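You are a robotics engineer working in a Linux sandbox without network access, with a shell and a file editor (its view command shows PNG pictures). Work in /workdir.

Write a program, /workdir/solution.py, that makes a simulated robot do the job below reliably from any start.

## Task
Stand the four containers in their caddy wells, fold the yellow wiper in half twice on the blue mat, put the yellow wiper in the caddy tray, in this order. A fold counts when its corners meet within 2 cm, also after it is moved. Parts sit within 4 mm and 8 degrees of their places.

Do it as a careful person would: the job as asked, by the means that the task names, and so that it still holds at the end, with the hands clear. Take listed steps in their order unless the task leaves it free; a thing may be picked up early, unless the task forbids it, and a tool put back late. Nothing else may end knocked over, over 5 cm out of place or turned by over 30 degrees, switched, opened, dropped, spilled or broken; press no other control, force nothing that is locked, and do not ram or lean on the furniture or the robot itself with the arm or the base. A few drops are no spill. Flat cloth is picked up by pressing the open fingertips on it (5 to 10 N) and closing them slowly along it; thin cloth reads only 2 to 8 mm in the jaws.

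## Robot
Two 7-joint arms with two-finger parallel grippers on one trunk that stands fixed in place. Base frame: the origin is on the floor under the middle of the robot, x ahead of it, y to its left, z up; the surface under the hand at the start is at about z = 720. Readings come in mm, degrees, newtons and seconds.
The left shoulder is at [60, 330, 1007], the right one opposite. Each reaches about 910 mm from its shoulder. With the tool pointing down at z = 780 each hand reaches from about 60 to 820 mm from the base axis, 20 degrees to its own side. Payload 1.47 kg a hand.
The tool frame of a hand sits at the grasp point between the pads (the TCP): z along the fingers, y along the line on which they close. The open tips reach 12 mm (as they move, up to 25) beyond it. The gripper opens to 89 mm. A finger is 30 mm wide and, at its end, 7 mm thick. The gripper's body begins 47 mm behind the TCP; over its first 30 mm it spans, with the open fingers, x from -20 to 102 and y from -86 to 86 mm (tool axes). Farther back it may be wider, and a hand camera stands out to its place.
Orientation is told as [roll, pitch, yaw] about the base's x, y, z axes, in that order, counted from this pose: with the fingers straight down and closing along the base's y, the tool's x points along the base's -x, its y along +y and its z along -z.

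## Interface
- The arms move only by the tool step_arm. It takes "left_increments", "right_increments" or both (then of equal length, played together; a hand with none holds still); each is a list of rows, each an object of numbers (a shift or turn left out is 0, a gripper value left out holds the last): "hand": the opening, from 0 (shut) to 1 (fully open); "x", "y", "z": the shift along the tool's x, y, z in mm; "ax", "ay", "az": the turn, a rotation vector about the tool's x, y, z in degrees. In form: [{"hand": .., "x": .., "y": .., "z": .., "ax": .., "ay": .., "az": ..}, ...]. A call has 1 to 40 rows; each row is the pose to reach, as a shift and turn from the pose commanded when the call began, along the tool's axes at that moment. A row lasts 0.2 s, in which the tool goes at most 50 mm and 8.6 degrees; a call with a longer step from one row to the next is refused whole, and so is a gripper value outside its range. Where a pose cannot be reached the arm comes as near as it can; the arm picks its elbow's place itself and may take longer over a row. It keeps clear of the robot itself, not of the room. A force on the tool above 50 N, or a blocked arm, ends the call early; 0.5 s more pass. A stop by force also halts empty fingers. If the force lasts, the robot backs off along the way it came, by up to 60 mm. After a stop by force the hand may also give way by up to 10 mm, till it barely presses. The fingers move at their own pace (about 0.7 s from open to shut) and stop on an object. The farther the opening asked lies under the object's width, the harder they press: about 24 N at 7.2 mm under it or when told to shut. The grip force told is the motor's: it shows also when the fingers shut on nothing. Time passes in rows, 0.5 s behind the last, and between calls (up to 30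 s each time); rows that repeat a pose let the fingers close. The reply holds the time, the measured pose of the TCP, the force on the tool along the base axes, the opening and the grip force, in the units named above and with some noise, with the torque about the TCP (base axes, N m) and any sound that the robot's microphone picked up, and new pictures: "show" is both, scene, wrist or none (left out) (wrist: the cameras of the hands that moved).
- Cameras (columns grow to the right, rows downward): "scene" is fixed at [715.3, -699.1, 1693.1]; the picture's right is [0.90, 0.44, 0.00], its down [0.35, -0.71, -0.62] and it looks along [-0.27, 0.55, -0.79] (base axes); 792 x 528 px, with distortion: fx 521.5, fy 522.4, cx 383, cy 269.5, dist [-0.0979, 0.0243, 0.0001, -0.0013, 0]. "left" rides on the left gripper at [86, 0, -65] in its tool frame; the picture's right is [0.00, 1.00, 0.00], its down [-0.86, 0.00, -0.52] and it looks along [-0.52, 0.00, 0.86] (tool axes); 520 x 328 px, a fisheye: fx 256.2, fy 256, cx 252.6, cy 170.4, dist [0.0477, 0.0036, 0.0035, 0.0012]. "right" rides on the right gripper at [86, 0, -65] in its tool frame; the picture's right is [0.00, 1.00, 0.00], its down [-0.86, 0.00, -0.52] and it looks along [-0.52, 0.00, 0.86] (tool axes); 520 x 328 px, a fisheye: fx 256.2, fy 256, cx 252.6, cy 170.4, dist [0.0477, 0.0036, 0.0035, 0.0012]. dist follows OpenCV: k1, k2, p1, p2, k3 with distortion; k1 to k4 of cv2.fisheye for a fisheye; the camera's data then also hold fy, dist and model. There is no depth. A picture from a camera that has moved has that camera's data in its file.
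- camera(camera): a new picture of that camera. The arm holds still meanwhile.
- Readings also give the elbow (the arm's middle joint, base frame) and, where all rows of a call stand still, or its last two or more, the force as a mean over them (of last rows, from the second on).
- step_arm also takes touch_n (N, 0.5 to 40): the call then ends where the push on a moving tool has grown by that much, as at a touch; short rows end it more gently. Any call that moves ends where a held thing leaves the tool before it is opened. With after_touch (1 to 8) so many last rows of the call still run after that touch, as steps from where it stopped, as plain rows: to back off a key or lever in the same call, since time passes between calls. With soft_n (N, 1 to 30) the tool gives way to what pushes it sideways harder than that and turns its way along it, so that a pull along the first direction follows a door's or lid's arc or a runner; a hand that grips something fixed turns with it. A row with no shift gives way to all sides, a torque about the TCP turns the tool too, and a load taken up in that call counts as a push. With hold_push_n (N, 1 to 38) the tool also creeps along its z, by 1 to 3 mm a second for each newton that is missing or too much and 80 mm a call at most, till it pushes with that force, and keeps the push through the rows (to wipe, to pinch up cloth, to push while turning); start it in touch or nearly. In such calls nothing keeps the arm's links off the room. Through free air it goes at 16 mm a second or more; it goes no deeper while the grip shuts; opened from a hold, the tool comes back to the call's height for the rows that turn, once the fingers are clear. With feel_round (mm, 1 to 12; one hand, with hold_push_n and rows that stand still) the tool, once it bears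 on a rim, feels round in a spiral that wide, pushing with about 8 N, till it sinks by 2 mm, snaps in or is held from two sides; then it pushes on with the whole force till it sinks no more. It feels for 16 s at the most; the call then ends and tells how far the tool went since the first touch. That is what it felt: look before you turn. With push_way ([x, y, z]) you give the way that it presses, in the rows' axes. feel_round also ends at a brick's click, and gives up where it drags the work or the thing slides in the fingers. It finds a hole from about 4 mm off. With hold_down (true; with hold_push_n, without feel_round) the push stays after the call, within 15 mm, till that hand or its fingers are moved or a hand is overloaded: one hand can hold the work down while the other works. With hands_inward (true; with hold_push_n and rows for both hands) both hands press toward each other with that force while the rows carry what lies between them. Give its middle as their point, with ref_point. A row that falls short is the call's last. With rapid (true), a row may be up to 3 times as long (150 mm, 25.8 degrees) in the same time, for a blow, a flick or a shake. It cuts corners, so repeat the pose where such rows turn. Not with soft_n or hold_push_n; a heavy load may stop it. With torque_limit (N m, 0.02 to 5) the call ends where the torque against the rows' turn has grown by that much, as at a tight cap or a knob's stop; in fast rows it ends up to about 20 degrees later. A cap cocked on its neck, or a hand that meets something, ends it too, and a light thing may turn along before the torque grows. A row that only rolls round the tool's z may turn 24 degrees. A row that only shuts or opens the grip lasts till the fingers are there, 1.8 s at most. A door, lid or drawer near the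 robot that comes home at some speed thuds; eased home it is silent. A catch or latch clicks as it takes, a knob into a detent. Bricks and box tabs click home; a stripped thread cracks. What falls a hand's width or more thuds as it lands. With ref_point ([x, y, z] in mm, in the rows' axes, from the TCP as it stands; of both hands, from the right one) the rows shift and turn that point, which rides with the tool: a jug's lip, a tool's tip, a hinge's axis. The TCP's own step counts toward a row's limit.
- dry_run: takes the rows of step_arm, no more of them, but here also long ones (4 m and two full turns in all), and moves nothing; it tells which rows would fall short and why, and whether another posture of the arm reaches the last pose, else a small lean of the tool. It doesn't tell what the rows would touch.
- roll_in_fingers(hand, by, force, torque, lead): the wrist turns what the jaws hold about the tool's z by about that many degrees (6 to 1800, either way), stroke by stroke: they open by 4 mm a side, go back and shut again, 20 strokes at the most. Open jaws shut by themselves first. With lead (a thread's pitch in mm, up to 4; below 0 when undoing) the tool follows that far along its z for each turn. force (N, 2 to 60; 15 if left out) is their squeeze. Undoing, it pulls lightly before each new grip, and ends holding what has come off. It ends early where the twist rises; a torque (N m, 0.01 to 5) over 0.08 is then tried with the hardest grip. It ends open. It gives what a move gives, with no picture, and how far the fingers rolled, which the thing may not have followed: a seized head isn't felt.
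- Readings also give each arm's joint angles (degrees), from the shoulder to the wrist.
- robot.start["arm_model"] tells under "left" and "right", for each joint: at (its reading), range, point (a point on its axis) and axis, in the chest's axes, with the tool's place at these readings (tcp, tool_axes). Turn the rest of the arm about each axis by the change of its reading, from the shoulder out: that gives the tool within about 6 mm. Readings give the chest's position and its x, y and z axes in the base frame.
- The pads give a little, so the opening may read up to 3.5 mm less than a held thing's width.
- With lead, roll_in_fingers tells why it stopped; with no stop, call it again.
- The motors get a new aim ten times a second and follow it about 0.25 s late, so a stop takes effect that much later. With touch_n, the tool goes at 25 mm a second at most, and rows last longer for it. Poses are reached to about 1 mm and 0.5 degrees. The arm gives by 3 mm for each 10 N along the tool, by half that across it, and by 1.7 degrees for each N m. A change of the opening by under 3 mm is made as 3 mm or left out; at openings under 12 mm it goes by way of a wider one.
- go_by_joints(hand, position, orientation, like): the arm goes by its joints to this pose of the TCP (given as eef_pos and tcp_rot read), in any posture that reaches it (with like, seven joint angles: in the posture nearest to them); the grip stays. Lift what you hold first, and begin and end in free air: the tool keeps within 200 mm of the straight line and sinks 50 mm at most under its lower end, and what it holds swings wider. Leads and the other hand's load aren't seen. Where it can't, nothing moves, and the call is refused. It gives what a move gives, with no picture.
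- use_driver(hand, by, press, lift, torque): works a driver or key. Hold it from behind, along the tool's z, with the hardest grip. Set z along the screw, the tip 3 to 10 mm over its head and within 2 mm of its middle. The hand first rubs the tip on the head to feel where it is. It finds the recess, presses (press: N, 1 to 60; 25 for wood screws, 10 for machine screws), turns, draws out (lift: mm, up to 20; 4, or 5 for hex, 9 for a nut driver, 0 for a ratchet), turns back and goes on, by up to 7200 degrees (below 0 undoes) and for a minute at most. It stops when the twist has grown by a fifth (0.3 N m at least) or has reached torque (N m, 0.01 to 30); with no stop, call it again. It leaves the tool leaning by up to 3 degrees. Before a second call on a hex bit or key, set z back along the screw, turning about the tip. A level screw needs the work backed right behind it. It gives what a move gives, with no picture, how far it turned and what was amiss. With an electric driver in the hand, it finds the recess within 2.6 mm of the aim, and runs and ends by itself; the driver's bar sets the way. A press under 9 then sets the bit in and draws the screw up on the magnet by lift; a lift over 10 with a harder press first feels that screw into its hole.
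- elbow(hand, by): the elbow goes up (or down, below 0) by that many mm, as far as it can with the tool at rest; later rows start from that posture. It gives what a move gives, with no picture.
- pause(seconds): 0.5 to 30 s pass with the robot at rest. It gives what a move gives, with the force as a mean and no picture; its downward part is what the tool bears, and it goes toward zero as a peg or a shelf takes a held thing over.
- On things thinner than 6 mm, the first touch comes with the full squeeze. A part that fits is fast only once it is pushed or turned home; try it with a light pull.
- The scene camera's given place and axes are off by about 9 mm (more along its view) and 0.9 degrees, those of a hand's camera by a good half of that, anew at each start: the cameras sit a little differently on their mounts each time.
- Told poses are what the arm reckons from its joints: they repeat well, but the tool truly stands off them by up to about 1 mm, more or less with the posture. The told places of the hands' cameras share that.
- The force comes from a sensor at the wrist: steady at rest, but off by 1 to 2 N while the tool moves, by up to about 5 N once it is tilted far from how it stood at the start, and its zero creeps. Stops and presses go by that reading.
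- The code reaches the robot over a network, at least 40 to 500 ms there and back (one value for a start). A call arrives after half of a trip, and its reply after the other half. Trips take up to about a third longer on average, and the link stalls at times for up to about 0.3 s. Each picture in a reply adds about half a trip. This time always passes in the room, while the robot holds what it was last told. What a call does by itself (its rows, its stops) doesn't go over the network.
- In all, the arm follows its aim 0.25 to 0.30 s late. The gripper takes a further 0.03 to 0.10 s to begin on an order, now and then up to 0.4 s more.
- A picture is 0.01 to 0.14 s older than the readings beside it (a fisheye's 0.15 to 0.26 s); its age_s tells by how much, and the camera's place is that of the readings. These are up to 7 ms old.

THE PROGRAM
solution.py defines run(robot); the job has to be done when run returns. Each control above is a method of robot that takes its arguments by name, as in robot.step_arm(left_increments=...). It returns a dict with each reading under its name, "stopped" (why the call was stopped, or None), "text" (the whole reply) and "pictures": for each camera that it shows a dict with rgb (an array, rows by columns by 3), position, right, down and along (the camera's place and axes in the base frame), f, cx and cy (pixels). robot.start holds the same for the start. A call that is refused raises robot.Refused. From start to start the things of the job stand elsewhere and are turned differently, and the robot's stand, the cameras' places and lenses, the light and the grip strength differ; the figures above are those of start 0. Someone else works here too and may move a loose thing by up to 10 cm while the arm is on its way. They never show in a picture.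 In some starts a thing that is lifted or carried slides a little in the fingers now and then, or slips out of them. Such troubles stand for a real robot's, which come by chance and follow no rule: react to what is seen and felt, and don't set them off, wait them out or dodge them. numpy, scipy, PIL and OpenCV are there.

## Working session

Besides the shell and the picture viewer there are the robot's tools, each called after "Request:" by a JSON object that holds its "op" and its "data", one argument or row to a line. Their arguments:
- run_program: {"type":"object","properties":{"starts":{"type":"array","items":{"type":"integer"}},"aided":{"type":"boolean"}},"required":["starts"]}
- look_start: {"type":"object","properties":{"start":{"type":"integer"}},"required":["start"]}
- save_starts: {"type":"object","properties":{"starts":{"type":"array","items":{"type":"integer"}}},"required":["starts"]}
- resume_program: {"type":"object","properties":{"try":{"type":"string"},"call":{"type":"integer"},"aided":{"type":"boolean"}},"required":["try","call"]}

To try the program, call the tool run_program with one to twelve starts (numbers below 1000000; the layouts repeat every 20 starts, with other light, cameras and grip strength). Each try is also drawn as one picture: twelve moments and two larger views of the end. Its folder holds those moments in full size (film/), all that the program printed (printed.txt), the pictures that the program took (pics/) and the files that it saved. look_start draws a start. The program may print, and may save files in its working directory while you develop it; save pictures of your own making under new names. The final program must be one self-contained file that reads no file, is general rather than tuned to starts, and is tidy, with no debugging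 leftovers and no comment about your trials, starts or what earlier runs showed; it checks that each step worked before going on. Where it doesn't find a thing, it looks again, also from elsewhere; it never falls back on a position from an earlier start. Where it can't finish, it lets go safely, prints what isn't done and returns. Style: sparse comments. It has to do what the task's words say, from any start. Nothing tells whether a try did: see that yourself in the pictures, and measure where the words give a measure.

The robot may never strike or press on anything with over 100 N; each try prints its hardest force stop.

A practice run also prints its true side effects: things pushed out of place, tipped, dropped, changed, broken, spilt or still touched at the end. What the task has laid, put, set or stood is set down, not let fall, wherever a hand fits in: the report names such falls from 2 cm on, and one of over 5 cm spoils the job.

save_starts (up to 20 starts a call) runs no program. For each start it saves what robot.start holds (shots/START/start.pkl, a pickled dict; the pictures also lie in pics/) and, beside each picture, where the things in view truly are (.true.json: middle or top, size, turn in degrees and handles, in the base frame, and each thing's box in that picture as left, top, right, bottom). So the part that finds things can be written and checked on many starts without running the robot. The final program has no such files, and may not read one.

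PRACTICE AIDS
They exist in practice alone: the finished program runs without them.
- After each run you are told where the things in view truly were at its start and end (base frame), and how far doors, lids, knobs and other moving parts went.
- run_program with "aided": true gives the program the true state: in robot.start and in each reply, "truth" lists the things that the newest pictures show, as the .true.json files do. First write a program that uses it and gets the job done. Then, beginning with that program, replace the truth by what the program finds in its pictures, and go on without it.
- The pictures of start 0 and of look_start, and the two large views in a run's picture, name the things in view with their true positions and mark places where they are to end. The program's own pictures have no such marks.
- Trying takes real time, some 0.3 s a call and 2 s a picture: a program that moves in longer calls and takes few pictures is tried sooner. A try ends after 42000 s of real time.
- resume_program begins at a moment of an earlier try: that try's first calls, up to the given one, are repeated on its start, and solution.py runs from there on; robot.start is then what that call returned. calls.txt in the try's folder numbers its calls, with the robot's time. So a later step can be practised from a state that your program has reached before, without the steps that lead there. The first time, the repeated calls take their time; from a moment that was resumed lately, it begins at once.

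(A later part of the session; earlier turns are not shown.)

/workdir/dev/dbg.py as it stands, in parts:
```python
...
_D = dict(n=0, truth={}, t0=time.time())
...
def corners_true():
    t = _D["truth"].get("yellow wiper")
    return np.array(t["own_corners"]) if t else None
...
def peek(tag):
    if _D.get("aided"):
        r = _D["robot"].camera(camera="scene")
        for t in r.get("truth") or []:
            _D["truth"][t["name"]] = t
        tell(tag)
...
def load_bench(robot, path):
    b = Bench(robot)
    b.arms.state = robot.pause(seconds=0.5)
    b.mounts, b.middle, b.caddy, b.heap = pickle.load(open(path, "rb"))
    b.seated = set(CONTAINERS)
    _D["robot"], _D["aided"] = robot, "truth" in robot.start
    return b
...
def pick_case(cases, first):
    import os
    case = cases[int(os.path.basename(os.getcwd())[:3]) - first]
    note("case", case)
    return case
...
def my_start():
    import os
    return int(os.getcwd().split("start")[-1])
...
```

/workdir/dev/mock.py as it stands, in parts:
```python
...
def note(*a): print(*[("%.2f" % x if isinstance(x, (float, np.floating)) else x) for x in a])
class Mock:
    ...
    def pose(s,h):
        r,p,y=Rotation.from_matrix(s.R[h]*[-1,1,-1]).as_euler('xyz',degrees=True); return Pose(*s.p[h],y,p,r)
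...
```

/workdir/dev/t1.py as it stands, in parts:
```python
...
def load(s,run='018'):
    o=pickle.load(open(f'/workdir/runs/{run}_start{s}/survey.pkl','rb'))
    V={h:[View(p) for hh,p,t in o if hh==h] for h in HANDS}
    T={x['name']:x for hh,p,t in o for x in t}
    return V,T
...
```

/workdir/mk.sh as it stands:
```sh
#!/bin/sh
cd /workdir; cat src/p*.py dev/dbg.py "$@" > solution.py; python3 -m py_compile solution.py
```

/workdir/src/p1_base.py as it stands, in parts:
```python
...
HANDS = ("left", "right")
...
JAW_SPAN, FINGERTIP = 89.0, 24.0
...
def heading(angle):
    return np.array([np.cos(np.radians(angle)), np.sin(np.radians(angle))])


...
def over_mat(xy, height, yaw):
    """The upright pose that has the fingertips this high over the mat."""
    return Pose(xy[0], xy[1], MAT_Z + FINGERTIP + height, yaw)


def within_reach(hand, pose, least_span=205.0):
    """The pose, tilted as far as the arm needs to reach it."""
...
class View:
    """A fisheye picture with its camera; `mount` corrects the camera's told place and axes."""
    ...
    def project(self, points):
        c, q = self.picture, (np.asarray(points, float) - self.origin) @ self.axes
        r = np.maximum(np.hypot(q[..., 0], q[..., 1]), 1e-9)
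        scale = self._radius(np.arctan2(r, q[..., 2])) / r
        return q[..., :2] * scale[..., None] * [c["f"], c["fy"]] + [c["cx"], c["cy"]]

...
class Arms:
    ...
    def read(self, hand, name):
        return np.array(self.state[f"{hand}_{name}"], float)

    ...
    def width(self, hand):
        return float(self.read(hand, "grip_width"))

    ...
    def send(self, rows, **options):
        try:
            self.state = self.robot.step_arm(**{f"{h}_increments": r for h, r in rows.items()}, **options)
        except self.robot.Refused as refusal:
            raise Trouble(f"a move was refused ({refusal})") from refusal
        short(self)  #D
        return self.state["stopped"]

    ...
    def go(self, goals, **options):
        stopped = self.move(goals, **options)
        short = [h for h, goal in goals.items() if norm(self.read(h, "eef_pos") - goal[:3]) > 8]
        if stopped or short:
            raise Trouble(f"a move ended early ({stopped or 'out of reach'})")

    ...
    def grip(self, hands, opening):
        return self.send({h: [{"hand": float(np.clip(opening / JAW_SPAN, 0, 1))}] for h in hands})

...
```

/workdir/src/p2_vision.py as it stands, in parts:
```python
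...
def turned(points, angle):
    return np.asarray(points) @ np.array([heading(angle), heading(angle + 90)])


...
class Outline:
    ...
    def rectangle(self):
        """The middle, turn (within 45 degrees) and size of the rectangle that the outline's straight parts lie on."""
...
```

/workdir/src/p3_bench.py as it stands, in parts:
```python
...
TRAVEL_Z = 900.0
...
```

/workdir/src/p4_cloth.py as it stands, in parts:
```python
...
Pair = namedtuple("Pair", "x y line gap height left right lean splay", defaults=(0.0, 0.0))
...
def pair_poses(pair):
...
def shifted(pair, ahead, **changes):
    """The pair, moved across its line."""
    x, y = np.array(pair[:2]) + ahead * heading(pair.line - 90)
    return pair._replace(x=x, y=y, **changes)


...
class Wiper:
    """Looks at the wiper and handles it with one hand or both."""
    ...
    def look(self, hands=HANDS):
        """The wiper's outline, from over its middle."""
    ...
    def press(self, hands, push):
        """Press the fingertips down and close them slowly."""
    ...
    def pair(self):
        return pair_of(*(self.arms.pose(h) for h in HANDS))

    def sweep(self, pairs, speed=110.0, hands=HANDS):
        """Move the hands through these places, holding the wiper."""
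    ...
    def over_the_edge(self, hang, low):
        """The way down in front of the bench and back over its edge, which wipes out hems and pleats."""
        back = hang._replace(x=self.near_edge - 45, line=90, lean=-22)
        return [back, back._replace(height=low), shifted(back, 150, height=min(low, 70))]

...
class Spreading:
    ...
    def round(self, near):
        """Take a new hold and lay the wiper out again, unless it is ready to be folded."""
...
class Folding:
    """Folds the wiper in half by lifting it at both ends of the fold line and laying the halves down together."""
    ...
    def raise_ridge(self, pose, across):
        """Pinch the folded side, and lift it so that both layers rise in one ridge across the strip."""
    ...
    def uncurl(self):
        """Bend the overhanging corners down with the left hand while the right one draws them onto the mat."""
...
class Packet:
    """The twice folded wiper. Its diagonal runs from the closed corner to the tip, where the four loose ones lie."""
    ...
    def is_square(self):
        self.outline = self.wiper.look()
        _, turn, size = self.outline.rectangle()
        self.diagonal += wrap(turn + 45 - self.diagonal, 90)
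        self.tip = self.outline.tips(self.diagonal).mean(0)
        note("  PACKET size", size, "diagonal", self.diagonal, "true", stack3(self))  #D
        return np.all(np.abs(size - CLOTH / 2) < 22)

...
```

```bash
cd /workdir && cat src/p2_vision.py; python3 - <<'E'
import pickle,glob,cv2,numpy as np
exec(open('src/p1_base.py').read()); exec(open('src/p2_vision.py').read())
ims=[]
for n in (68,69,72,88,89):
    p,m,t=pickle.load(open(glob.glob('runs/116_start8/v%03d_*.pkl'%n)[0],'rb'))
    v=View(p,m); c=v.project([490,209,731.])
    ims.append(cv2.resize(cv2.getRectSubPix(np.ascontiguousarray(p['rgb'][...,::-1]),(130,130),(float(c[0]),float(c[1]))),None,fx=2.2,fy=2.2))
cv2.imwrite('dev/m.png',np.hstack(ims))
E
```

```text
# ---------------------------------------------------------------- seeing

MAT_COLOUR = np.array([85.0, 125.0, 170.0], np.float32)
UP = np.array([0.0, 0.0, 1.0])

# bands and lid: (height, radius, colour) on the side and on top; well: its place from the tray's middle.
Container = namedtuple("Container", "name radius height grasp bands lid well rim_radius")
VIAL = Container("lens fluid vial", 11.5, 88, 81, ((16, 11.5, "warm"), (42, 11.5, "white"), (79, 11, "orange")),
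                 (88, 11, "orange"), (139.5, 20.0), 13.7)
SWABS = Container("swab canister", 16.5, 106, 86, ((25, 15.7, "white"), (48, 15.7, "white"), (98, 16.5, "green")),
                  (106, 16.3, "green"), (139.5, -95.8), 18.0)
DUSTER = Container("duster can", 20.5, 125, 92,
                   ((20, 20.5, "red"), (52, 20.5, "white"), (93, 20.5, "red"), (116, 17.5, "dark")),
                   (125, 17.5, "grey"), (139.5, -35.9), 22.9)
RINSE = Container("rinse bottle", 25.5, 140, 96, ((18, 25.5, "white"), (85, 25.5, "white"), (110, 12.6, "blue")),
                  (117, 12.6, "blue"), (139.5, 81.7), 28.1)
CONTAINERS = (VIAL, SWABS, DUSTER, RINSE)
WELL_TOP, TRAY_TOP, CADDY_FLOOR = 754.0, 741.3, 724.0
TRAY_HALF = np.array([101.4, 115.7])


def plane_grid(centre, half, step):
    """Points of a top view whose rows run along x and whose columns run along y."""
    hx, hy = np.broadcast_to(half, 2)
    xs, ys = np.arange(-hx, hx + 1e-6, step), np.arange(-hy, hy + 1e-6, step)
    return np.stack(np.meshgrid(xs, ys, indexing="ij"), -1) + centre


def turned(points, angle):
    return np.asarray(points) @ np.array([heading(angle), heading(angle + 90)])


def peak_offsets(profiles, offsets):
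    """Place and height of each profile's peak, between the samples."""
    best = np.clip(profiles.argmax(1), 1, len(offsets) - 2)
    a, b, c = (profiles[np.arange(len(best)), best + k] for k in (-1, 0, 1))
    shift = np.clip((a - c) / np.minimum(2 * (a - 2 * b + c), -1e-9), -1, 1)
    return offsets[best] + shift * (offsets[1] - offsets[0]), b


def blueness(view):
    r, b = view.rgb[..., 0], view.rgb[..., 2]
    return cv2.GaussianBlur((b - r) / (b + r + 20), (0, 0), 1.0)


def mat_colour(view):
    blue = blueness(view) > 0.17
    return np.median(view.rgb[blue], axis=0) if blue.sum() > 2000 else MAT_COLOUR


def colour_maps(view):
    """Which pixels have which colour, judged against the mat's own."""
    gain = MAT_COLOUR / mat_colour(view)
    gain = gain.mean() * (gain / gain.mean()) ** 0.7
    hsv = cv2.cvtColor(cv2.GaussianBlur(view.rgb * gain / 255, (0, 0), 0.7).astype(np.float32), cv2.COLOR_RGB2HSV)
    hue, sat, value = wrap(hsv[..., 0] - 150) + 150, hsv[..., 1], hsv[..., 2]
    mat_hue = cv2.cvtColor((mat_colour(view) * gain / 255).astype(np.float32)[None, None], cv2.COLOR_RGB2HSV)[0, 0, 0]
    maps = {"red": (hue < 11) & (sat > 0.35),
            "orange": (hue > 9) & (hue < np.where(view.rgb[..., 0] > 250, 44, 37)) & (sat > 0.26) & (value > 0.25),
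            "warm": (hue < 37) & (sat > 0.15) | (value < 0.25),
            "green": (hue > 95) & (hue < 175) & (sat > 0.27) & (value > 0.15),
            "blue": (hue < 255) & ((hue > 205) & (sat > 0.63) | (hue > mat_hue + 8) & (sat > 0.25)),
            "white": (sat < 0.33) & (value > 0.36),
            "grey": (sat < 0.3) & (value < 0.8),
            "dark": (sat < 0.45) & (value < 0.42),
            "yellow": (hue > 39) & (hue < 75) & (sat > 0.42) & (value > 0.15)}
    return {name: cv2.GaussianBlur(m.astype(np.float32), (0, 0), 1.0) for name, m in maps.items()}


def mat_edge_pixels(view, middle, turn, search):
    """Pixels on the mat's near and far edge, each with the sign of its side."""
    colour = mat_colour(view)
    chroma = cv2.GaussianBlur((view.rgb[..., 2] - view.rgb[..., 0]) / (colour[2] - colour[0]), (0, 0), 0.8)
    offsets = np.arange(-search, search + 0.1, 0.5)
    pixels, sides = [np.zeros((0, 2))], [np.zeros(0)]
    for side in (-1, 1):
        out = side * heading(turn)
        line = [middle, 0] + out * MAT_DEPTH / 2 + np.arange(-800, 800, 8)[:, None] * heading(turn + 90)
        line = line[view.sees(lift(line, MAT_Z), 14) & (norm(line - view.origin[:2]) < 1.7 * (view.origin[2] - MAT_Z))]
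        if not len(line):
            continue
        across = lift(line[:, None] + offsets[:, None] * out, MAT_Z)
        where, _ = peak_offsets(-ndimage.gaussian_filter1d(view.sample(chroma, across), 3, order=1), offsets)
        edge = line + where[:, None] * out
        inner, outer = (view.sample(chroma, lift(edge + d * out, MAT_Z)) for d in (-7, 7))
        good = (inner > 0.55) & (np.abs(outer) < 0.4 * inner) & (np.abs(where) < search - 1)
        pixels.append(view.project(lift(edge[good], MAT_Z)))
        sides.append(np.full(good.sum(), side))
    return np.concatenate(pixels), np.concatenate(sides)


def find_mat(views):
    """The x of the mat's middle, roughly."""
    grid = plane_grid([550, 0], (450, 600), 3.0)
    steps = 0
    for view in views:
        blue = view.sample(np.where(blueness(view) > 0.15, 2, 1).astype(np.float32), lift(grid, MAT_Z))
        steps = steps + ((blue[4:] - blue[:-4]) * (blue[4:] * blue[:-4] > 0.9)).sum(1)
    span = int(round(MAT_DEPTH / 3))
    score = ndimage.gaussian_filter1d(steps[:-span] - steps[span:], 2)
    return grid[score.argmax() + 2, 0, 0] + MAT_DEPTH / 2


def caddy_rims(caddy):
    """Points on the rims of the wells and the tray, with their normals; caddy is the tray's x, y and turn."""
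    ring, along = heading(np.arange(0, 360, 12)).T, np.linspace(-0.85, 0.85, 20)
    points = [lift(c.well + ring * c.rim_radius, WELL_TOP) for c in CONTAINERS]
    normals = [ring] * len(CONTAINERS)
    for out in heading(np.arange(0, 360, 90)).T:
        points.append(lift((out + along[:, None] * out[::-1]) * TRAY_HALF, TRAY_TOP))
        normals.append(np.tile(out, (len(along), 1)))
    points = np.concatenate(points)
    return lift(turned(points[:, :2], caddy[2]) + caddy[:2], points[:, 2]), turned(np.concatenate(normals), caddy[2])


def rim_pixels(view, caddy, search):
    """Which of the rim points show as a bright line nearby, and at which pixels."""
    points, normals = caddy_rims(caddy)
    offsets = np.arange(-search - 3, search + 3.1, 0.25)
    across = points[:, None] + offsets[:, None] * lift(normals, 0)[:, None]
    profiles = view.sample(np.log(view.rgb[..., 0] + 5), across)
    ridge = -ndimage.gaussian_filter1d(profiles, 5, order=2)
    where, strength = peak_offsets(ridge[:, 10:-10], offsets[10:-10])
    found = points + where[:, None] * lift(normals, 0)
    good = ((strength > 0.001) & (np.abs(where) < search) & view.sees(points, 8)
            & (np.abs(view.sample(blueness(view), found)) < 0.16) & (profiles.min(1) > 3.3))
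    return good, view.project(found)


def rim_errors(view, caddy, good, pixels):
    points, normals = caddy_rims(caddy)
    return ((view.on_plane(pixels, points[:, 2]) - points[:, :2]) * normals).sum(1)[good]


def fit_caddy(views, caddy, searches=(4, 2.5)):
    """The caddy's pose near a guess, and the share of its rims that lie where that pose has them."""
    for search in searches:
        seen = [(v, *rim_pixels(v, caddy, search)) for v in views]
        start = np.array(caddy, float)

        def errors(p):
            return np.concatenate([(p - start) / 10] + [rim_errors(v, p, good, uv) for v, good, uv in seen])

        caddy = least_squares(errors, start, loss="soft_l1", f_scale=0.5).x
    return caddy, np.sum(np.abs(errors(caddy)[3:]) < 1.2) / len(views) / len(seen[0][1])


def find_caddy(view, centre, half):
    """Search for the pattern of the rims around a point; gives the best pose and its share of rims."""
    grid, size = plane_grid(centre, np.add(half, 190), 2.0), 95
    grey = np.log(view.rgb[..., 0] + 5)
    ridges = []
    for z in (WELL_TOP, TRAY_TOP):
        top = view.sample(grey, lift(grid, z))
        ridge = np.clip(top - cv2.medianBlur(top, 5), 0, 0.1)
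        ridges.append(cv2.GaussianBlur(ridge * (view.sample(blueness(view), lift(grid, z)) < 0.16), (0, 0), 1.0))
    guesses = []
    for turn in np.arange(-30, 31, 2.5):
        points, _ = caddy_rims(np.array([0, 0, turn]))
        score = 0
        for ridge, z in zip(ridges, (WELL_TOP, TRAY_TOP)):
            pattern = np.zeros((2 * size + 1,) * 2, np.float32)
            cells = np.clip(np.round(points[points[:, 2] == z, :2] / 2).astype(int) + size, 0, 2 * size)
            pattern[cells[:, 0], cells[:, 1]] = 1
            score = score + cv2.matchTemplate(ridge, pattern, cv2.TM_CCORR)
        i, j = np.unravel_index(score.argmax(), score.shape)
        guesses.append((score.max(), *grid[i + size, j + size], turn))
    return max((fit_caddy([view], np.array(g[1:])) for g in sorted(guesses)[-3:]), key=lambda fit: fit[1])


def calibrate(views, middle, caddy):
    """Fit both camera mounts so that the mat's edges and the caddy's rims agree in all views."""
    guess = np.r_[np.zeros(12), middle, 0.0, caddy]
    spread = np.tile([4.0, 4.0, 5.0, 0.5, 0.5, 0.5], 2)
    mount = {"left": slice(0, 6), "right": slice(6, 12)}
    for search, rim_search in ((22, 0), (9, 0), (5, 4), (5, 2.5)):
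        edges = [(v, h, *mat_edge_pixels(v, guess[12], guess[13], search)) for h in HANDS for v in views[h]]
        if rim_search == 4:
            guess[14:] = find_caddy(views["right"][0], guess[14:16], 20)[0]
        rims = [(v, *rim_pixels(v, guess[14:], rim_search)) for v in views["right"] if rim_search]

        def errors(p):
            parts = [p[:12] / spread, (p[14:] - caddy) / 50]
            for view, hand, pixels, sides in edges:
                view.remount(p[mount[hand]])
                points = view.on_plane(pixels, MAT_Z)
                weight = 250 / norm(lift(points, MAT_Z) - view.origin)
                parts.append(((points - [p[12], 0]) @ heading(p[13]) - sides * MAT_DEPTH / 2) * weight)
            return np.concatenate(parts + [rim_errors(v, p[14:], good, uv) for v, good, uv in rims])

        guess = least_squares(errors, guess, loss="soft_l1", f_scale=0.7).x
        left_over = errors(guess)[15:]
    if len(left_over) < 300 or np.median(np.abs(left_over)) > 1.0:
        raise Trouble("the mat's edges and the caddy's rims are not clear")
    return {h: guess[mount[h]] for h in HANDS}, guess[12], guess[14:]


def facing(view, feet, axis):
    """For containers on these feet: unit vectors across the axis, toward the camera and sideways, and the distance."""
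    toward = view.origin - feet
    toward = toward - (toward @ axis)[:, None] * axis
    distance = np.maximum(norm(toward), 1e-3)
    toward = toward / distance[:, None]
    return toward[:, None], np.cross(axis, toward)[:, None], distance[:, None]


def colour_score(view, maps, container, feet, axis=UP):
    """How well the colours at each place are those of the container, from 0 to 1."""
    toward, sideways, distance = facing(view, feet, axis)
    around = np.radians([-45.0, 0.0, 45.0])[:, None]
    total = weight = 0
    for height, radius, colour in container.bands:
        points = (feet[:, None] + (height + 5 * around) * axis
                  + radius * (np.cos(around) * toward + np.sin(around) * sideways))
        open_to_view = np.clip((distance[:, 0] - radius) / (0.25 * norm(view.origin - points[:, 1])), 0.05, 1)
        share = open_to_view * (1 if colour in ("white", "warm", "dark") else 2)
        total, weight = total + share * view.sample(maps[colour], points).mean(1), weight + share
    if axis[2] > 0.5:
        height, radius, colour = container.lid
        around = np.radians([0.0, 90.0, 180.0, 270.0])[:, None]
        points = feet[:, None] + height * axis + 0.7 * radius * (np.cos(around) * toward + np.sin(around) * sideways)
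        share = 0.5 if colour == "grey" else 1.2
        total, weight = total + share * view.sample(maps[colour], points).mean(1), weight + share
    return total / weight


def outline_score(view, container, feet, axis=UP):
    """How sharply the picture changes across the outline that the container would have at each place."""
    toward, sideways, distance = facing(view, feet, axis)
    gap = 1.2 * norm(view.origin - feet.mean(0) - 60 * axis) / view.picture["f"]
    points, steps = [], []
    radius = container.bands[0][1]
    cosine = np.clip(radius / distance, 0, 1)[..., None]
    for side, height in itertools.product((-1, 1), np.linspace(8, 0.62 * container.height, 12)):
        out = cosine * toward + side * np.sqrt(1 - cosine ** 2) * sideways
        points.append(feet[:, None] + height * axis + radius * out)
        steps.append(out * gap)
    around = np.radians(np.arange(0, 360, 15))[:, None]
    out = np.cos(around) * toward + np.sin(around) * sideways
    points.append(feet[:, None] + container.lid[0] * axis + container.lid[1] * out)
    steps.append(out * gap)
    points, steps = np.concatenate(points, 1), np.concatenate(steps, 1)
    image = cv2.GaussianBlur(np.log(view.rgb + 15), (0, 0), 0.8)
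    change = norm(view.sample(image, points + steps) - view.sample(image, points - steps))
    return np.sqrt(change * view.sees(points, 4)).mean(1)


def best_point(grid, score):
    i, j = np.unravel_index(score.argmax(), score.shape)
    return np.array([peak_offsets(score[None, :, j], grid[:, j, 0])[0][0],
                     peak_offsets(score[None, i, :], grid[i, :, 1])[0][0]])


def find_upright(views, container, centre, half, z=MAT_Z):
    """Where the container stands, and how well its colours fit in the best view."""
    maps = [colour_maps(v) for v in views]
    grid = plane_grid(centre, half, 4.0)
    feet = lift(grid, z).reshape(-1, 3)
    score = sum(colour_score(v, m, container, feet) ** 3 for v, m in zip(views, maps))
    spot = best_point(grid, ndimage.gaussian_filter(score.reshape(grid.shape[:2]), 0.8))
    for half, step in ((8, 1.0), (1.5, 0.5)):
        grid = plane_grid(spot, half, step)
        feet = lift(grid, z).reshape(-1, 3)
        fits = [colour_score(v, m, container, feet) for v, m in zip(views, maps)]
        score = sum(outline_score(v, container, feet) * (fit.max() > 0.5) + 0.15 * fit for v, fit in zip(views, fits))
        spot = best_point(grid, score.reshape(grid.shape[:2]))
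    return spot, max(colour_score(v, m, container, lift([spot], z))[0] for v, m in zip(views, maps))


def find_lying(views, container, centre, half, z=MAT_Z):
    """The middle and heading (foot to top) of a container that lies on its side, and how well its colours fit."""
    maps = [colour_maps(v) for v in views]

    def search(grid, angles, outline):
        best = (-1.0,)
        for angle in angles:
            axis = lift(heading(angle), 0)
            feet = lift(grid, z + container.radius).reshape(-1, 3) - axis * container.height / 2
            fits = [colour_score(v, m, container, feet, axis) for v, m in zip(views, maps)]
            score = sum(fit ** 3 + (2 * outline_score(v, container, feet, axis) if outline else 0)
                        for v, fit in zip(views, fits))
            k = score.argmax()
            best = max(best, (score[k], *grid.reshape(-1, 2)[k], angle, max(fit[k] for fit in fits)))
        return np.array(best[1:3]), best[3], best[4]

    middle, angle, _ = search(plane_grid(centre, half, 8.0), np.arange(0, 360, 12), False)
    middle, angle, _ = search(plane_grid(middle, 12, 2.0), angle + np.arange(-15, 16, 3), True)
    return search(plane_grid(middle, 3, 1.0), angle + np.arange(-2, 2.1), True)


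# ---------------------------------------------------------------- seeing the wiper

CLOTH = 296.0
Corner = namedtuple("Corner", "tip legs quality")


def is_cloth(view, points):
    """A mask of the points of a grid at which the wiper's yellow shows."""
    r, g, b = cv2.split(view.sample(view.rgb, points))
    warm = np.minimum(r, g)
    mask = ((warm - b) / (warm + b + 20) > 0.2) & (g > 0.68 * r)
    return cv2.morphologyEx(mask.astype(np.uint8), cv2.MORPH_OPEN, np.ones((3, 3), np.uint8))


class Outline:
    """The wiper's outline on the mat, as points 1 mm apart that run counterclockwise."""

    def __init__(self, view, centre, near_edge, z=MAT_Z + 2):
        grid = plane_grid(centre, (260, 420), 1.0)
        mask = is_cloth(view, lift(grid, z)) & (grid[..., 0] > near_edge - 25)
        contours = cv2.findContours(mask, cv2.RETR_EXTERNAL, cv2.CHAIN_APPROX_NONE)[0]
        contour = max(contours, key=cv2.contourArea, default=None)
        if contour is None or cv2.contourArea(contour) < 3000:
            raise Trouble("the wiper is not in view")
        self.origin = grid[0, 0]
        self.shade = cv2.GaussianBlur(np.log(view.sample(view.rgb[..., :2].min(-1), lift(grid, z)) + 10), (0, 0), 1.5)
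        self.mask = cv2.drawContours(np.zeros_like(mask), [contour], 0, 1, -1)
        self.middle, self.depth = grid[self.mask > 0].mean(0), ndimage.distance_transform_edt(self.mask)
        line = ndimage.gaussian_filter1d(contour[:, 0, ::-1].astype(float), 1.5, axis=0, mode="wrap") + self.origin
        if cv2.contourArea(line.astype(np.float32), True) < 0:
            line = line[::-1]
        length = np.r_[0, np.cumsum(norm(np.diff(line, axis=0)))]
        self.points = np.stack([np.interp(np.arange(length[-1]), length, c) for c in line.T], -1)
        self.whole = view.sees(lift(self.points, z), 3).all()

    def at(self, image, points):
        return ndimage.map_coordinates(image, np.moveaxis(points - self.origin, -1, 0), order=1)

    def corners(self):
        """Tips of the outline, rated by how much they look like a bare corner of the cloth."""
        points, count = self.points, len(self.points)
        ahead, behind = np.roll(points, -22, 0) - points, np.roll(points, 22, 0) - points
        opening = (bearing(behind.T) - bearing(ahead.T)) % 360
        found = []
        for i in np.flatnonzero((opening == ndimage.minimum_filter1d(opening, 31, mode="wrap")) & (opening < 135)):
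            legs, anchors, bent = [], [], 0
            for way in (1, -1):
                leg = points[(i + way * np.arange(6, 36)) % count]
                _, spread, axes = np.linalg.svd(leg - leg.mean(0), full_matrices=False)
                legs.append(axes[0] * np.sign(axes[0] @ (leg[-1] - leg[0])))
                anchors.append(leg.mean(0))
                bent = max(bent, spread[1] / np.sqrt(len(leg)))
            legs = np.array(legs)
            angle = (bearing(legs[1]) - bearing(legs[0])) % 360
            if not 25 < angle < 150:
                continue
            tip = anchors[0] + legs[0] * np.linalg.solve((legs * [[1], [-1]]).T, anchors[1] - anchors[0])[0]
            blunt = norm(tip - points[i])
            patch = self.at(self.shade, tip + plane_grid([22, 22], 16, 2.0) @ legs)
            flaws = np.array([(angle - 90) / 22, bent / 1.2, max(blunt - 2.5, 0) / 4, patch.std() / 0.12])
            found.append(Corner(tip if blunt < 8 else points[i], legs, 1 / (1 + flaws @ flaws)))
        return sorted(found, key=lambda corner: -corner.quality)

    def tips(self, direction):
        """The outermost tips on either side, of corners that point this way."""
        return self.points[(self.points @ heading(direction + np.array([-30, 30]))).argmax(0)]

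    def rectangle(self):
        """The middle, turn (within 45 degrees) and size of the rectangle that the outline's straight parts lie on."""
        points = self.points
        normals = bearing((np.roll(points, -8, 0) - np.roll(points, 8, 0)).T) - 90
        turn = np.degrees(np.angle(np.exp(4j * np.radians(normals)).sum())) / 4
        for width in (6.0, 3.0, 2.0):
            weights = np.exp(-(wrap(normals - turn, 90) / width) ** 2) + 1e-9
            turn += np.average(wrap(normals - turn, 90), weights=weights)
        local = turned(points - self.middle, -turn)
        middle = self.middle + turned((np.percentile(local, 8, 0) + np.percentile(local, 92, 0)) / 2, turn)
        reach = np.array([np.median(self.extent(middle, turn + a, np.linspace(-50, 50, 11))) for a in (0, 90, 180, 270)])
        note("  rect", middle, turn, reach[:2] + reach[2:])  #D
        return middle + turned((reach[:2] - reach[2:]) / 2, turn), turn, reach[:2] + reach[2:]

    def extent(self, start, direction, offsets):
        """How far the wiper reaches in a direction, along lines at these offsets to its left."""
        steps = np.arange(0, 330, 0.5)
        lines = start + np.asarray(offsets)[:, None, None] * heading(direction + 90) + steps[:, None] * heading(direction)
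        inside = self.at(self.mask.astype(np.float32), lines) > 0.5
        return np.where(inside.any(1), steps[-1] - steps[inside[:, ::-1].argmax(1)], 0)
```

View /workdir/dev/m.png

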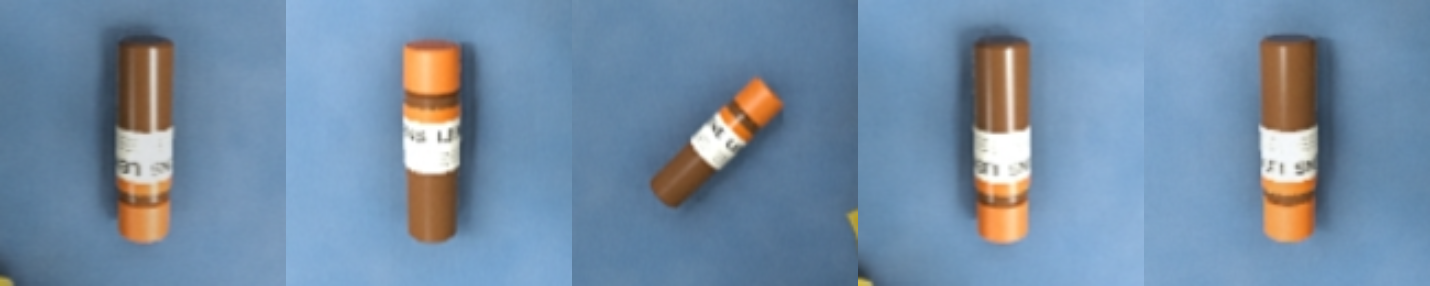

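```bash
cd /workdir && sed -n '/def second/,/def uncurl/p' dev/src_115/p4_cloth.py; for s in 0 1 2 3 5 7 8 12 13 14; do if grep -q FLAT runs/115_start$s/log.txt; then echo "== $s"; sed -n '/FLAT/,$p' runs/115_start$s/log.txt | grep -E "press|fold hang|overhang|second|PACKET" | cut -c1-170| head -12; fi; done; grep -l "MEASURE\|fan" runs/*/log.txt | wc -l; for f in dev/e1[0-4].py; do echo $f; head -5 $f | cut -c1-200; done
```

```text
    def second(self):
        """Leaves a packet with the new fold on its far side."""
        wiper, arms = self.wiper, self.arms
        middle, turn, size = wiper.look().rectangle()
        take = Pair(*(middle - 1.5 * heading(turn + 90)), turn + 90, size[1] - 37, 8, 180, 0)
        if np.any(np.abs(size - [CLOTH + 1, CLOTH / 2]) > 10) or not wiper.can_take(take):
            raise Trouble("the first fold is uneven")
        left, right = pair_poses(take).values()
        arms.go({"left": over_mat(left[:2] + 135 * heading(take.line), 156, left.yaw),
                 "right": within_reach("right", right._replace(z=TRAVEL_Z))}, speed=240)
        self.pinch_both_layers("right", right, ONE_LAYER)
        self.pinch_both_layers("left", left, ONE_LAYER + 0.6)
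        take = take._replace(splay=4.5)
        arms.go(pair_poses(take._replace(height=55)), speed=60)
        hang = take._replace(height=158)
        wiper.sweep([take._replace(height=55), hang], 80)
        peek("fold hang")  #D
        high, low, _ = wiper.over_the_edge(hang._replace(y=wiper.lane + 120), 55)
        wiper.sweep([hang, high, low, shifted(low, 70), shifted(low, 130, height=14, lean=-30)], 80)
        self.uncurl()

    def uncurl(self):
== 0
  press {'left': (4.3, 746.6), 'right': (2.3, 746.1)}
  T fold hang [[463,-60,739],[452,-57,741],[454,237,741],[458,233,741]] d [12,294,6,293,297,290] 0.08
  T v94 second [[288,158,721],[295,160,731],[582,221,722],[576,221,721]] d [12,294,6,295,301,288] 0.51
  press {'right': (4.0, 746.9)}
  press {'left': (10.9, 747.8)}
  T fold hang [[433,172,726],[415,192,759],[440,187,747],[443,168,725]] d [43,28,29,11,27,50] 0.08
  T overhang [[239,226,665],[242,281,719],[256,282,691],[243,214,663]] d [77,31,75,13,64,87] 0.23
== 1
  press {'left': (2.6, 745.9), 'right': (2.6, 745.9)}
  T fold hang [[462,-149,741],[498,-146,754],[476,137,742],[451,139,740]] d [38,284,25,288,286,289] 0.10
  T v54 second [[246,77,726],[238,73,721],[528,138,721],[531,137,723]] d [10,297,4,291,289,300] 0.51
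  press {'right': (3.8, 746.5)}
== 5
  press {'left': (3.9, 746.1), 'right': (3.9, 746.7)}
  T fold hang [[552,153,742],[521,-133,754],[498,-134,742],[548,152,743]] d [288,26,290,4,292,286] 0.09
  T v47 second [[580,140,723],[289,75,721],[296,73,732],[578,138,725]] d [298,13,289,3,292,296] 0.52
  press {'right': (6.3, 747.0)}
  press {'left': (7.5, 749.4)}
  T fold hang [[438,100,749],[433,105,757],[414,102,767],[434,104,760]] d [11,22,21,12,30,3] 0.09
  T overhang [[245,184,703],[247,190,709],[248,191,732],[252,194,711]] d [9,23,22,15,30,7] 0.22
  PACKET size [140.5 147.5] diagonal 134.37 true ([[0, 0, 0, 0], [6, 3, 1, -10], [1, 2, 5, 1]], 16)
== 12
  press {'left': (2.5, 746.3), 'right': (2.5, 746.3)}
  T fold hang [[592,127,739],[609,123,750],[637,-168,738],[613,-165,737]] d [21,293,24,293,298,288] 0.08
  T v56 second [[685,230,724],[678,229,721],[387,170,724],[395,174,725]] d [8,297,9,295,304,288] 0.52
  press {'right': (7.8, 749.2)}
== 14
  press {'left': (2.6, 746.1), 'right': (3.8, 746.5)}
  T fold hang [[406,258,742],[409,254,748],[407,-39,740],[400,-35,740]] d [8,293,8,293,297,289] 0.08
  T v55 second [[534,237,726],[530,237,725],[240,177,726],[248,180,732]] d [4,296,10,292,300,288] 0.51
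  press {'right': (6.7, 747.0)}
11
dev/e10.py
def run(robot):
    b = Bot(robot)
    b.r = robot.pause(seconds=.5)
    C = cloth(b)[:, :2]
    e = unit(C[1] - C[2]); an = ang(e); n = U(an + 90)
dev/e11.py
def foldlay(b, G, m_end, an_end, dirn, out, o, half=146):
    b.move({h: (np.r_[xy, 830], down(y)) for h, (xy, y) in G.items()})
    if not pinch_retry(b, G, os=o): return False
    cloth(b, "pinched")
    s = state(b)
dev/e12.py
def run(robot):
    b = Bot(robot)
    b.r = robot.pause(seconds=.5)
    C = cloth(b)[:, :2]
    for rnd in range(3):
dev/e13.py
def run(robot):
    b = Bot(robot)
    for an, ms in ((0, ([450, 60], [450, -40], [540, -60], [380, 160])), (180, ([450, 60], [450, -40]))):
        m = np.array(ms[0], float)
        b.move({"left": ([400, 330, 1000], None), "right": ([400, -330, 1000], None)})
dev/e14.py
def foldlay(b, G, m_end, an_end, dirn, out, o, half=146):
    b.move({h: (np.r_[xy, 830], down(y)) for h, (xy, y) in G.items()})
    if not pinch_retry(b, G, os=o): return None
    cloth(b, "pinched")
    s = state(b)
```

```bash
cd /workdir && cp -r src dev/src_116; for p in 14:56 9:53 12:55; do s=${p%:*}; n=${p#*:}; grep -E "camera" runs/116_start$s/calls.txt | grep -v scene | sed -n ${n}p | cut -c1-100; done
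cat > dev/m8.py <<'E'
CASES = [dict(ridge=1, o=44, part=44, push=5), dict(ridge=0, o=52, part=30, push=5), dict(ridge=0, o=44, part=0, push=5),
         dict(ridge=0, o=44, part=0, push=14), dict(ridge=2, o=44, part=0, push=7), dict(ridge=0, o=44, part=0, push=2)]
FIRST = 117
def spans(tag, turn):
    peek(tag)
    C = corners_true(); L = turned(C[:, :2] - C[:, :2].mean(0), -turn)
    note("   ", tag, "local", L.round().astype(int).tolist())
def run(robot):
    k = pick_case(CASES, FIRST)
    b = load_bench(robot, "/workdir/runs/116_start%d/bench.pkl" % my_start())
    wiper = Wiper(b); arms = b.arms; f = Folding(wiper)
    peek("start"); wiper.spot = corners_true()[:, :2].mean(0)
    middle, turn, size = wiper.look().rectangle()
    spans("flat", turn)
    take = Pair(*(middle - 1.5 * heading(turn + 90)), turn + 90, size[1] - 37, 8, 180, 0)
    left, right = pair_poses(take).values()
    arms.go({"left": within_reach("left", over_mat(left[:2] + 135 * heading(take.line), 156, left.yaw)),
             "right": within_reach("right", right._replace(z=TRAVEL_Z))}, speed=240)
    if k["ridge"] == 1:
        f.raise_ridge(right, heading(take.line))
    else:
        arms.go({"right": right._replace(z=800)}, opening=k.get("ro", 52) if k["ridge"] == 0 else k["o"]); arms.go({"right": right}, speed=90)
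        if k["ridge"] == 0: wiper.press(["right"], 7)
    spans("right", turn)
    arms.go({"left": left._replace(z=800)}, opening=k["o"]); arms.go({"left": left}, speed=60)
    if k["part"] == 0:
        wiper.press(["left"] if k["ridge"] < 2 else HANDS, k["push"])
    else:
        if k["part"] < k["o"]:
            arms.send({"left": [{"hand": w / JAW_SPAN} for w in np.r_[[k["o"]] * 5, np.linspace(k["o"], k["part"], 4)[1:]]]}, hold_push_n=k["push"])
            spans("part", turn)
        note("z", arms.pose("left").z, arms.width("left"))
        arms.go({"left": left._replace(z=k.get("z", 749))}, speed=20)
        arms.send({"left": [{"hand": float(w) / JAW_SPAN} for w in np.r_[np.arange(k["part"] - 7, 13, -7), 0]]}); arms.grip(["left"], 0)
        note("  press", arms.width("left"), arms.read("left", "force"))
    spans("left", turn); b.look("left")
    take = wiper.pair()._replace(height=55, splay=5)
    arms.go(pair_poses(take), speed=60)
    hang = take._replace(height=158, left=180, right=0)
    wiper.sweep([take, hang], 80)
    high, low, _ = wiper.over_the_edge(hang._replace(y=wiper.lane + 50), 55)
    wiper.sweep([hang, high, low, shifted(low, 70), shifted(low, 130, height=14, lean=-30)], 80)
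    f.uncurl()
    Packet(wiper).is_square()
    note("wall", time.time() - _D["t0"], time.ctime())
E
./mk.sh dev/m8.py
```

```text
224 349.4 s camera
216 397.6 s camera
224 362.1 s camera
```

```bash
cd /workdir && for p in 14:360 9:446 12:388; do s=${p%:*}; t=${p#*:}; echo == $s; awk -v t=$t '$2>t && $2<t+60 && /camera/' runs/116_start$s/calls.txt | tr '\n' ';'; done
```

```text
== 14
233 360.2 s camera;239 374.6 s camera;246 394.4 s camera;255 415.7 s camera;== 9
244 446.8 s camera;251 470.5 s camera;258 490.4 s camera;== 12
238 388.1 s camera;244 407.3 s camera;251 427.2 s camera;259 443.7 s camera;
```

Request:
{"op": "resume_program", "data": {
  "try": "116_start14",
  "call": 246,
  "aided": true
}}

```text
start 14: the program crashed; ended at 456 s after 31 calls; force stops 0; side effects: wk wiper is still touched; picture: runs/117_start14/film.png
truly, at the start (base frame, mm): rinse bottle middle [330.0, 550.0, 790.0], turned 102.0 degrees; swab canister middle [303.0, 318.0, 773.0], turned -148.0 degrees; duster can middle [529.0, 470.0, 782.0], turned -180.0 degrees; lens fluid vial middle [405.0, 590.0, 764.0], turned -7.0 degrees; yellow wiper middle [399.0, 60.0, 734.0], its own corners [[440.0, 83.0, 721.0], [490.0, 24.0, 740.0], [284.0, 4.0, 721.0], [403.0, 140.0, 721.0]], 29% lying open; blue mat top [430.0, 70.0, 720.0], turned -90.0 degrees; caddy tray top [370.0, -240.0, 724.0], turned -90.0 degrees; laser line leaflet middle [741.0, 50.0, 853.0], turned 90.0 degrees; wipe-down caddy middle [406.0, -240.0, 737.0], turned -90.0 degrees
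truly, at the end (base frame, mm): rinse bottle middle [510.0, -156.0, 794.0], turned 100.0 degrees; swab canister middle [510.0, -335.0, 777.0], turned -147.0 degrees; duster can middle [511.0, -276.0, 786.0], turned -179.0 degrees; lens fluid vial middle [509.0, -219.0, 768.0], turned 173.0 degrees; yellow wiper middle [252.0, 154.0, 722.0], its own corners [[215.0, 217.0, 679.0], [214.0, 217.0, 685.0], [197.0, 218.0, 684.0], [222.0, 218.0, 682.0]], 20% lying open; blue mat top [430.0, 70.0, 720.0], turned -90.0 degrees; caddy tray top [370.0, -239.0, 724.0], turned -90.0 degrees; wipe-down caddy middle [406.0, -239.0, 737.0], turned -90.0 degrees; laser line leaflet middle [741.0, 50.0, 853.0], turned 90.0 degrees
Traceback (most recent call last):
  File "solution.py", line 1948, in run
    f.uncurl()
    ~~~~~~~~^^
  File "solution.py", line 1652, in uncurl
    arms.go({"left": at_edge(ahead, height, lean)}, speed=speed, opening=0)
    ~~~~~~~^^^^^^^^^^^^^^^^^^^^^^^^^^^^^^^^^^^^^^^^^^^^^^^^^^^^^^^^^^^^^^^^
  File "solution.py", line 243, in go
    raise Trouble(f"a move ended early ({stopped or 'out of reach'})")
<run_path>.Trouble: a move ended early (stopped in row 5 (left hand): the arm was blocked (arm near the robot's body); the commanded pose is now the measured one)
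```

Request:
{"op": "resume_program", "data": {
  "try": "116_start14",
  "call": 246,
  "aided": true
}}

```text
start 14: the program crashed; ended at 418 s after 14 calls; force stops 1, the hardest at 66 N; side effects: wk wiper is still touched; picture: runs/118_start14/film.png
truly, at the start (base frame, mm): rinse bottle middle [330.0, 550.0, 790.0], turned 102.0 degrees; swab canister middle [303.0, 318.0, 773.0], turned -148.0 degrees; duster can middle [529.0, 470.0, 782.0], turned -180.0 degrees; lens fluid vial middle [405.0, 590.0, 764.0], turned -7.0 degrees; yellow wiper middle [399.0, 60.0, 734.0], its own corners [[440.0, 83.0, 721.0], [490.0, 24.0, 740.0], [284.0, 4.0, 721.0], [403.0, 140.0, 721.0]], 29% lying open; blue mat top [430.0, 70.0, 720.0], turned -90.0 degrees; caddy tray top [370.0, -240.0, 724.0], turned -90.0 degrees; laser line leaflet middle [741.0, 50.0, 853.0], turned 90.0 degrees; wipe-down caddy middle [406.0, -240.0, 737.0], turned -90.0 degrees
truly, at the end (base frame, mm): rinse bottle middle [510.0, -156.0, 794.0], turned 100.0 degrees; swab canister middle [510.0, -335.0, 777.0], turned -147.0 degrees; duster can middle [511.0, -276.0, 786.0], turned -179.0 degrees; lens fluid vial middle [509.0, -219.0, 768.0], turned 173.0 degrees; yellow wiper middle [408.0, 128.0, 723.0], its own corners [[536.0, 215.0, 721.0], [257.0, 156.0, 721.0], [257.0, 156.0, 725.0], [534.0, 214.0, 728.0]], 46% lying open; blue mat top [430.0, 70.0, 720.0], turned -90.0 degrees; caddy tray top [370.0, -239.0, 724.0], turned -90.0 degrees; wipe-down caddy middle [406.0, -239.0, 737.0], turned -90.0 degrees; laser line leaflet middle [741.0, 50.0, 853.0], turned 90.0 degrees
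Traceback (most recent call last):
  File "solution.py", line 1930, in run
    arms.go({"left": left._replace(z=800)}, opening=k["o"]); arms.go({"left": left}, speed=60)
                                                             ~~~~~~~^^^^^^^^^^^^^^^^^^^^^^^^^^
  File "solution.py", line 243, in go
    raise Trouble(f"a move ended early ({stopped or 'out of reach'})")
<run_path>.Trouble: a move ended early (stopped in row 5 (left hand): the force on the tool passed its limit at 66 N (the readings are from after the stop) (hand on the other arm); the commanded pose is now the measured one)
```

Request:
{"op": "resume_program", "data": {
  "try": "116_start14",
  "call": 246,
  "aided": true
}}

```text
start 14: the program crashed; ended at 417 s after 14 calls; force stops 1, the hardest at 66 N; side effects: wk wiper is still touched; picture: runs/119_start14/film.png
truly, at the start (base frame, mm): rinse bottle middle [330.0, 550.0, 790.0], turned 102.0 degrees; swab canister middle [303.0, 318.0, 773.0], turned -148.0 degrees; duster can middle [529.0, 470.0, 782.0], turned -180.0 degrees; lens fluid vial middle [405.0, 590.0, 764.0], turned -7.0 degrees; yellow wiper middle [399.0, 60.0, 734.0], its own corners [[440.0, 83.0, 721.0], [490.0, 24.0, 740.0], [284.0, 4.0, 721.0], [403.0, 140.0, 721.0]], 29% lying open; blue mat top [430.0, 70.0, 720.0], turned -90.0 degrees; caddy tray top [370.0, -240.0, 724.0], turned -90.0 degrees; laser line leaflet middle [741.0, 50.0, 853.0], turned 90.0 degrees; wipe-down caddy middle [406.0, -240.0, 737.0], turned -90.0 degrees
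truly, at the end (base frame, mm): rinse bottle middle [510.0, -156.0, 794.0], turned 100.0 degrees; swab canister middle [510.0, -335.0, 777.0], turned -147.0 degrees; duster can middle [511.0, -276.0, 786.0], turned -179.0 degrees; lens fluid vial middle [509.0, -219.0, 768.0], turned 173.0 degrees; yellow wiper middle [409.0, 127.0, 723.0], its own corners [[538.0, 211.0, 721.0], [258.0, 158.0, 721.0], [260.0, 158.0, 726.0], [536.0, 210.0, 728.0]], 46% lying open; blue mat top [430.0, 70.0, 720.0], turned -90.0 degrees; caddy tray top [370.0, -239.0, 724.0], turned -90.0 degrees; wipe-down caddy middle [406.0, -239.0, 737.0], turned -90.0 degrees; laser line leaflet middle [741.0, 50.0, 853.0], turned 90.0 degrees
Traceback (most recent call last):
  File "solution.py", line 1930, in run
    arms.go({"left": left._replace(z=800)}, opening=k["o"]); arms.go({"left": left}, speed=60)
                                                             ~~~~~~~^^^^^^^^^^^^^^^^^^^^^^^^^^
  File "solution.py", line 243, in go
    raise Trouble(f"a move ended early ({stopped or 'out of reach'})")
<run_path>.Trouble: a move ended early (stopped in row 5 (left hand): the force on the tool passed its limit at 66 N (the readings are from after the stop) (hand on the other arm); the commanded pose is now the measured one)
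```

Request:
{"op": "resume_program", "data": {
  "try": "116_start14",
  "call": 246,
  "aided": true
}}

```text
start 14: the program crashed; ended at 417 s after 14 calls; force stops 1, the hardest at 64 N; side effects: wk wiper is still touched; picture: runs/120_start14/film.png
truly, at the start (base frame, mm): rinse bottle middle [330.0, 550.0, 790.0], turned 102.0 degrees; swab canister middle [303.0, 318.0, 773.0], turned -148.0 degrees; duster can middle [529.0, 470.0, 782.0], turned -180.0 degrees; lens fluid vial middle [405.0, 590.0, 764.0], turned -7.0 degrees; yellow wiper middle [399.0, 60.0, 734.0], its own corners [[440.0, 83.0, 721.0], [490.0, 24.0, 740.0], [284.0, 4.0, 721.0], [403.0, 140.0, 721.0]], 29% lying open; blue mat top [430.0, 70.0, 720.0], turned -90.0 degrees; caddy tray top [370.0, -240.0, 724.0], turned -90.0 degrees; laser line leaflet middle [741.0, 50.0, 853.0], turned 90.0 degrees; wipe-down caddy middle [406.0, -240.0, 737.0], turned -90.0 degrees
truly, at the end (base frame, mm): rinse bottle middle [510.0, -156.0, 794.0], turned 100.0 degrees; swab canister middle [510.0, -335.0, 777.0], turned -147.0 degrees; duster can middle [511.0, -276.0, 786.0], turned -179.0 degrees; lens fluid vial middle [509.0, -219.0, 768.0], turned 173.0 degrees; yellow wiper middle [409.0, 127.0, 723.0], its own corners [[539.0, 211.0, 722.0], [257.0, 157.0, 721.0], [257.0, 156.0, 725.0], [537.0, 210.0, 728.0]], 46% lying open; blue mat top [430.0, 70.0, 720.0], turned -90.0 degrees; caddy tray top [370.0, -239.0, 724.0], turned -90.0 degrees; wipe-down caddy middle [406.0, -239.0, 737.0], turned -90.0 degrees; laser line leaflet middle [741.0, 50.0, 853.0], turned 90.0 degrees
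Traceback (most recent call last):
  File "solution.py", line 1930, in run
    arms.go({"left": left._replace(z=800)}, opening=k["o"]); arms.go({"left": left}, speed=60)
                                                             ~~~~~~~^^^^^^^^^^^^^^^^^^^^^^^^^^
  File "solution.py", line 243, in go
    raise Trouble(f"a move ended early ({stopped or 'out of reach'})")
<run_path>.Trouble: a move ended early (stopped in row 4 (left hand): the force on the tool passed its limit at 64 N (the readings are from after the stop) (hand on the other arm); the commanded pose is now the measured one)
```

Request:
{"op": "resume_program", "data": {
  "try": "116_start14",
  "call": 246,
  "aided": true
}}

```text
start 14: the program ran to its end; ended at 452 s after 34 calls; force stops 0; side effects: none; picture: runs/121_start14/film.png
truly, at the start (base frame, mm): rinse bottle middle [330.0, 550.0, 790.0], turned 102.0 degrees; swab canister middle [303.0, 318.0, 773.0], turned -148.0 degrees; duster can middle [529.0, 470.0, 782.0], turned -180.0 degrees; lens fluid vial middle [405.0, 590.0, 764.0], turned -7.0 degrees; yellow wiper middle [399.0, 60.0, 734.0], its own corners [[440.0, 83.0, 721.0], [490.0, 24.0, 740.0], [284.0, 4.0, 721.0], [403.0, 140.0, 721.0]], 29% lying open; blue mat top [430.0, 70.0, 720.0], turned -90.0 degrees; caddy tray top [370.0, -240.0, 724.0], turned -90.0 degrees; laser line leaflet middle [741.0, 50.0, 853.0], turned 90.0 degrees; wipe-down caddy middle [406.0, -240.0, 737.0], turned -90.0 degrees
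truly, at the end (base frame, mm): rinse bottle middle [510.0, -156.0, 794.0], turned 100.0 degrees; swab canister middle [510.0, -335.0, 777.0], turned -147.0 degrees; duster can middle [511.0, -276.0, 786.0], turned -179.0 degrees; lens fluid vial middle [509.0, -219.0, 768.0], turned 173.0 degrees; yellow wiper middle [333.0, 63.0, 724.0], its own corners [[256.0, 130.0, 728.0], [256.0, 127.0, 728.0], [259.0, 130.0, 734.0], [261.0, 133.0, 721.0]], 26% lying open; blue mat top [430.0, 70.0, 720.0], turned -90.0 degrees; caddy tray top [370.0, -239.0, 724.0], turned -90.0 degrees; wipe-down caddy middle [406.0, -239.0, 737.0], turned -90.0 degrees
```

Request:
{"op": "resume_program", "data": {
  "try": "116_start14",
  "call": 246,
  "aided": true
}}

```text
start 14: the program crashed; ended at 416 s after 14 calls; force stops 1, the hardest at 62 N; side effects: wk wiper is still touched; picture: runs/122_start14/film.png
truly, at the start (base frame, mm): rinse bottle middle [330.0, 550.0, 790.0], turned 102.0 degrees; swab canister middle [303.0, 318.0, 773.0], turned -148.0 degrees; duster can middle [529.0, 470.0, 782.0], turned -180.0 degrees; lens fluid vial middle [405.0, 590.0, 764.0], turned -7.0 degrees; yellow wiper middle [399.0, 60.0, 734.0], its own corners [[440.0, 83.0, 721.0], [490.0, 24.0, 740.0], [284.0, 4.0, 721.0], [403.0, 140.0, 721.0]], 29% lying open; blue mat top [430.0, 70.0, 720.0], turned -90.0 degrees; caddy tray top [370.0, -240.0, 724.0], turned -90.0 degrees; laser line leaflet middle [741.0, 50.0, 853.0], turned 90.0 degrees; wipe-down caddy middle [406.0, -240.0, 737.0], turned -90.0 degrees
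truly, at the end (base frame, mm): rinse bottle middle [510.0, -156.0, 794.0], turned 100.0 degrees; swab canister middle [510.0, -335.0, 777.0], turned -147.0 degrees; duster can middle [511.0, -276.0, 786.0], turned -179.0 degrees; lens fluid vial middle [509.0, -219.0, 768.0], turned 173.0 degrees; yellow wiper middle [407.0, 130.0, 723.0], its own corners [[537.0, 214.0, 721.0], [255.0, 158.0, 721.0], [255.0, 158.0, 725.0], [536.0, 213.0, 728.0]], 46% lying open; blue mat top [430.0, 70.0, 720.0], turned -90.0 degrees; caddy tray top [370.0, -239.0, 724.0], turned -90.0 degrees; wipe-down caddy middle [406.0, -239.0, 737.0], turned -90.0 degrees; laser line leaflet middle [741.0, 50.0, 853.0], turned 90.0 degrees
Traceback (most recent call last):
  File "solution.py", line 1930, in run
    arms.go({"left": left._replace(z=800)}, opening=k["o"]); arms.go({"left": left}, speed=60)
                                                             ~~~~~~~^^^^^^^^^^^^^^^^^^^^^^^^^^
  File "solution.py", line 243, in go
    raise Trouble(f"a move ended early ({stopped or 'out of reach'})")
<run_path>.Trouble: a move ended early (stopped in row 5 (left hand): the force on the tool passed its limit at 62 N (the readings are from after the stop) (hand on the other arm); the commanded pose is now the measured one)
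```

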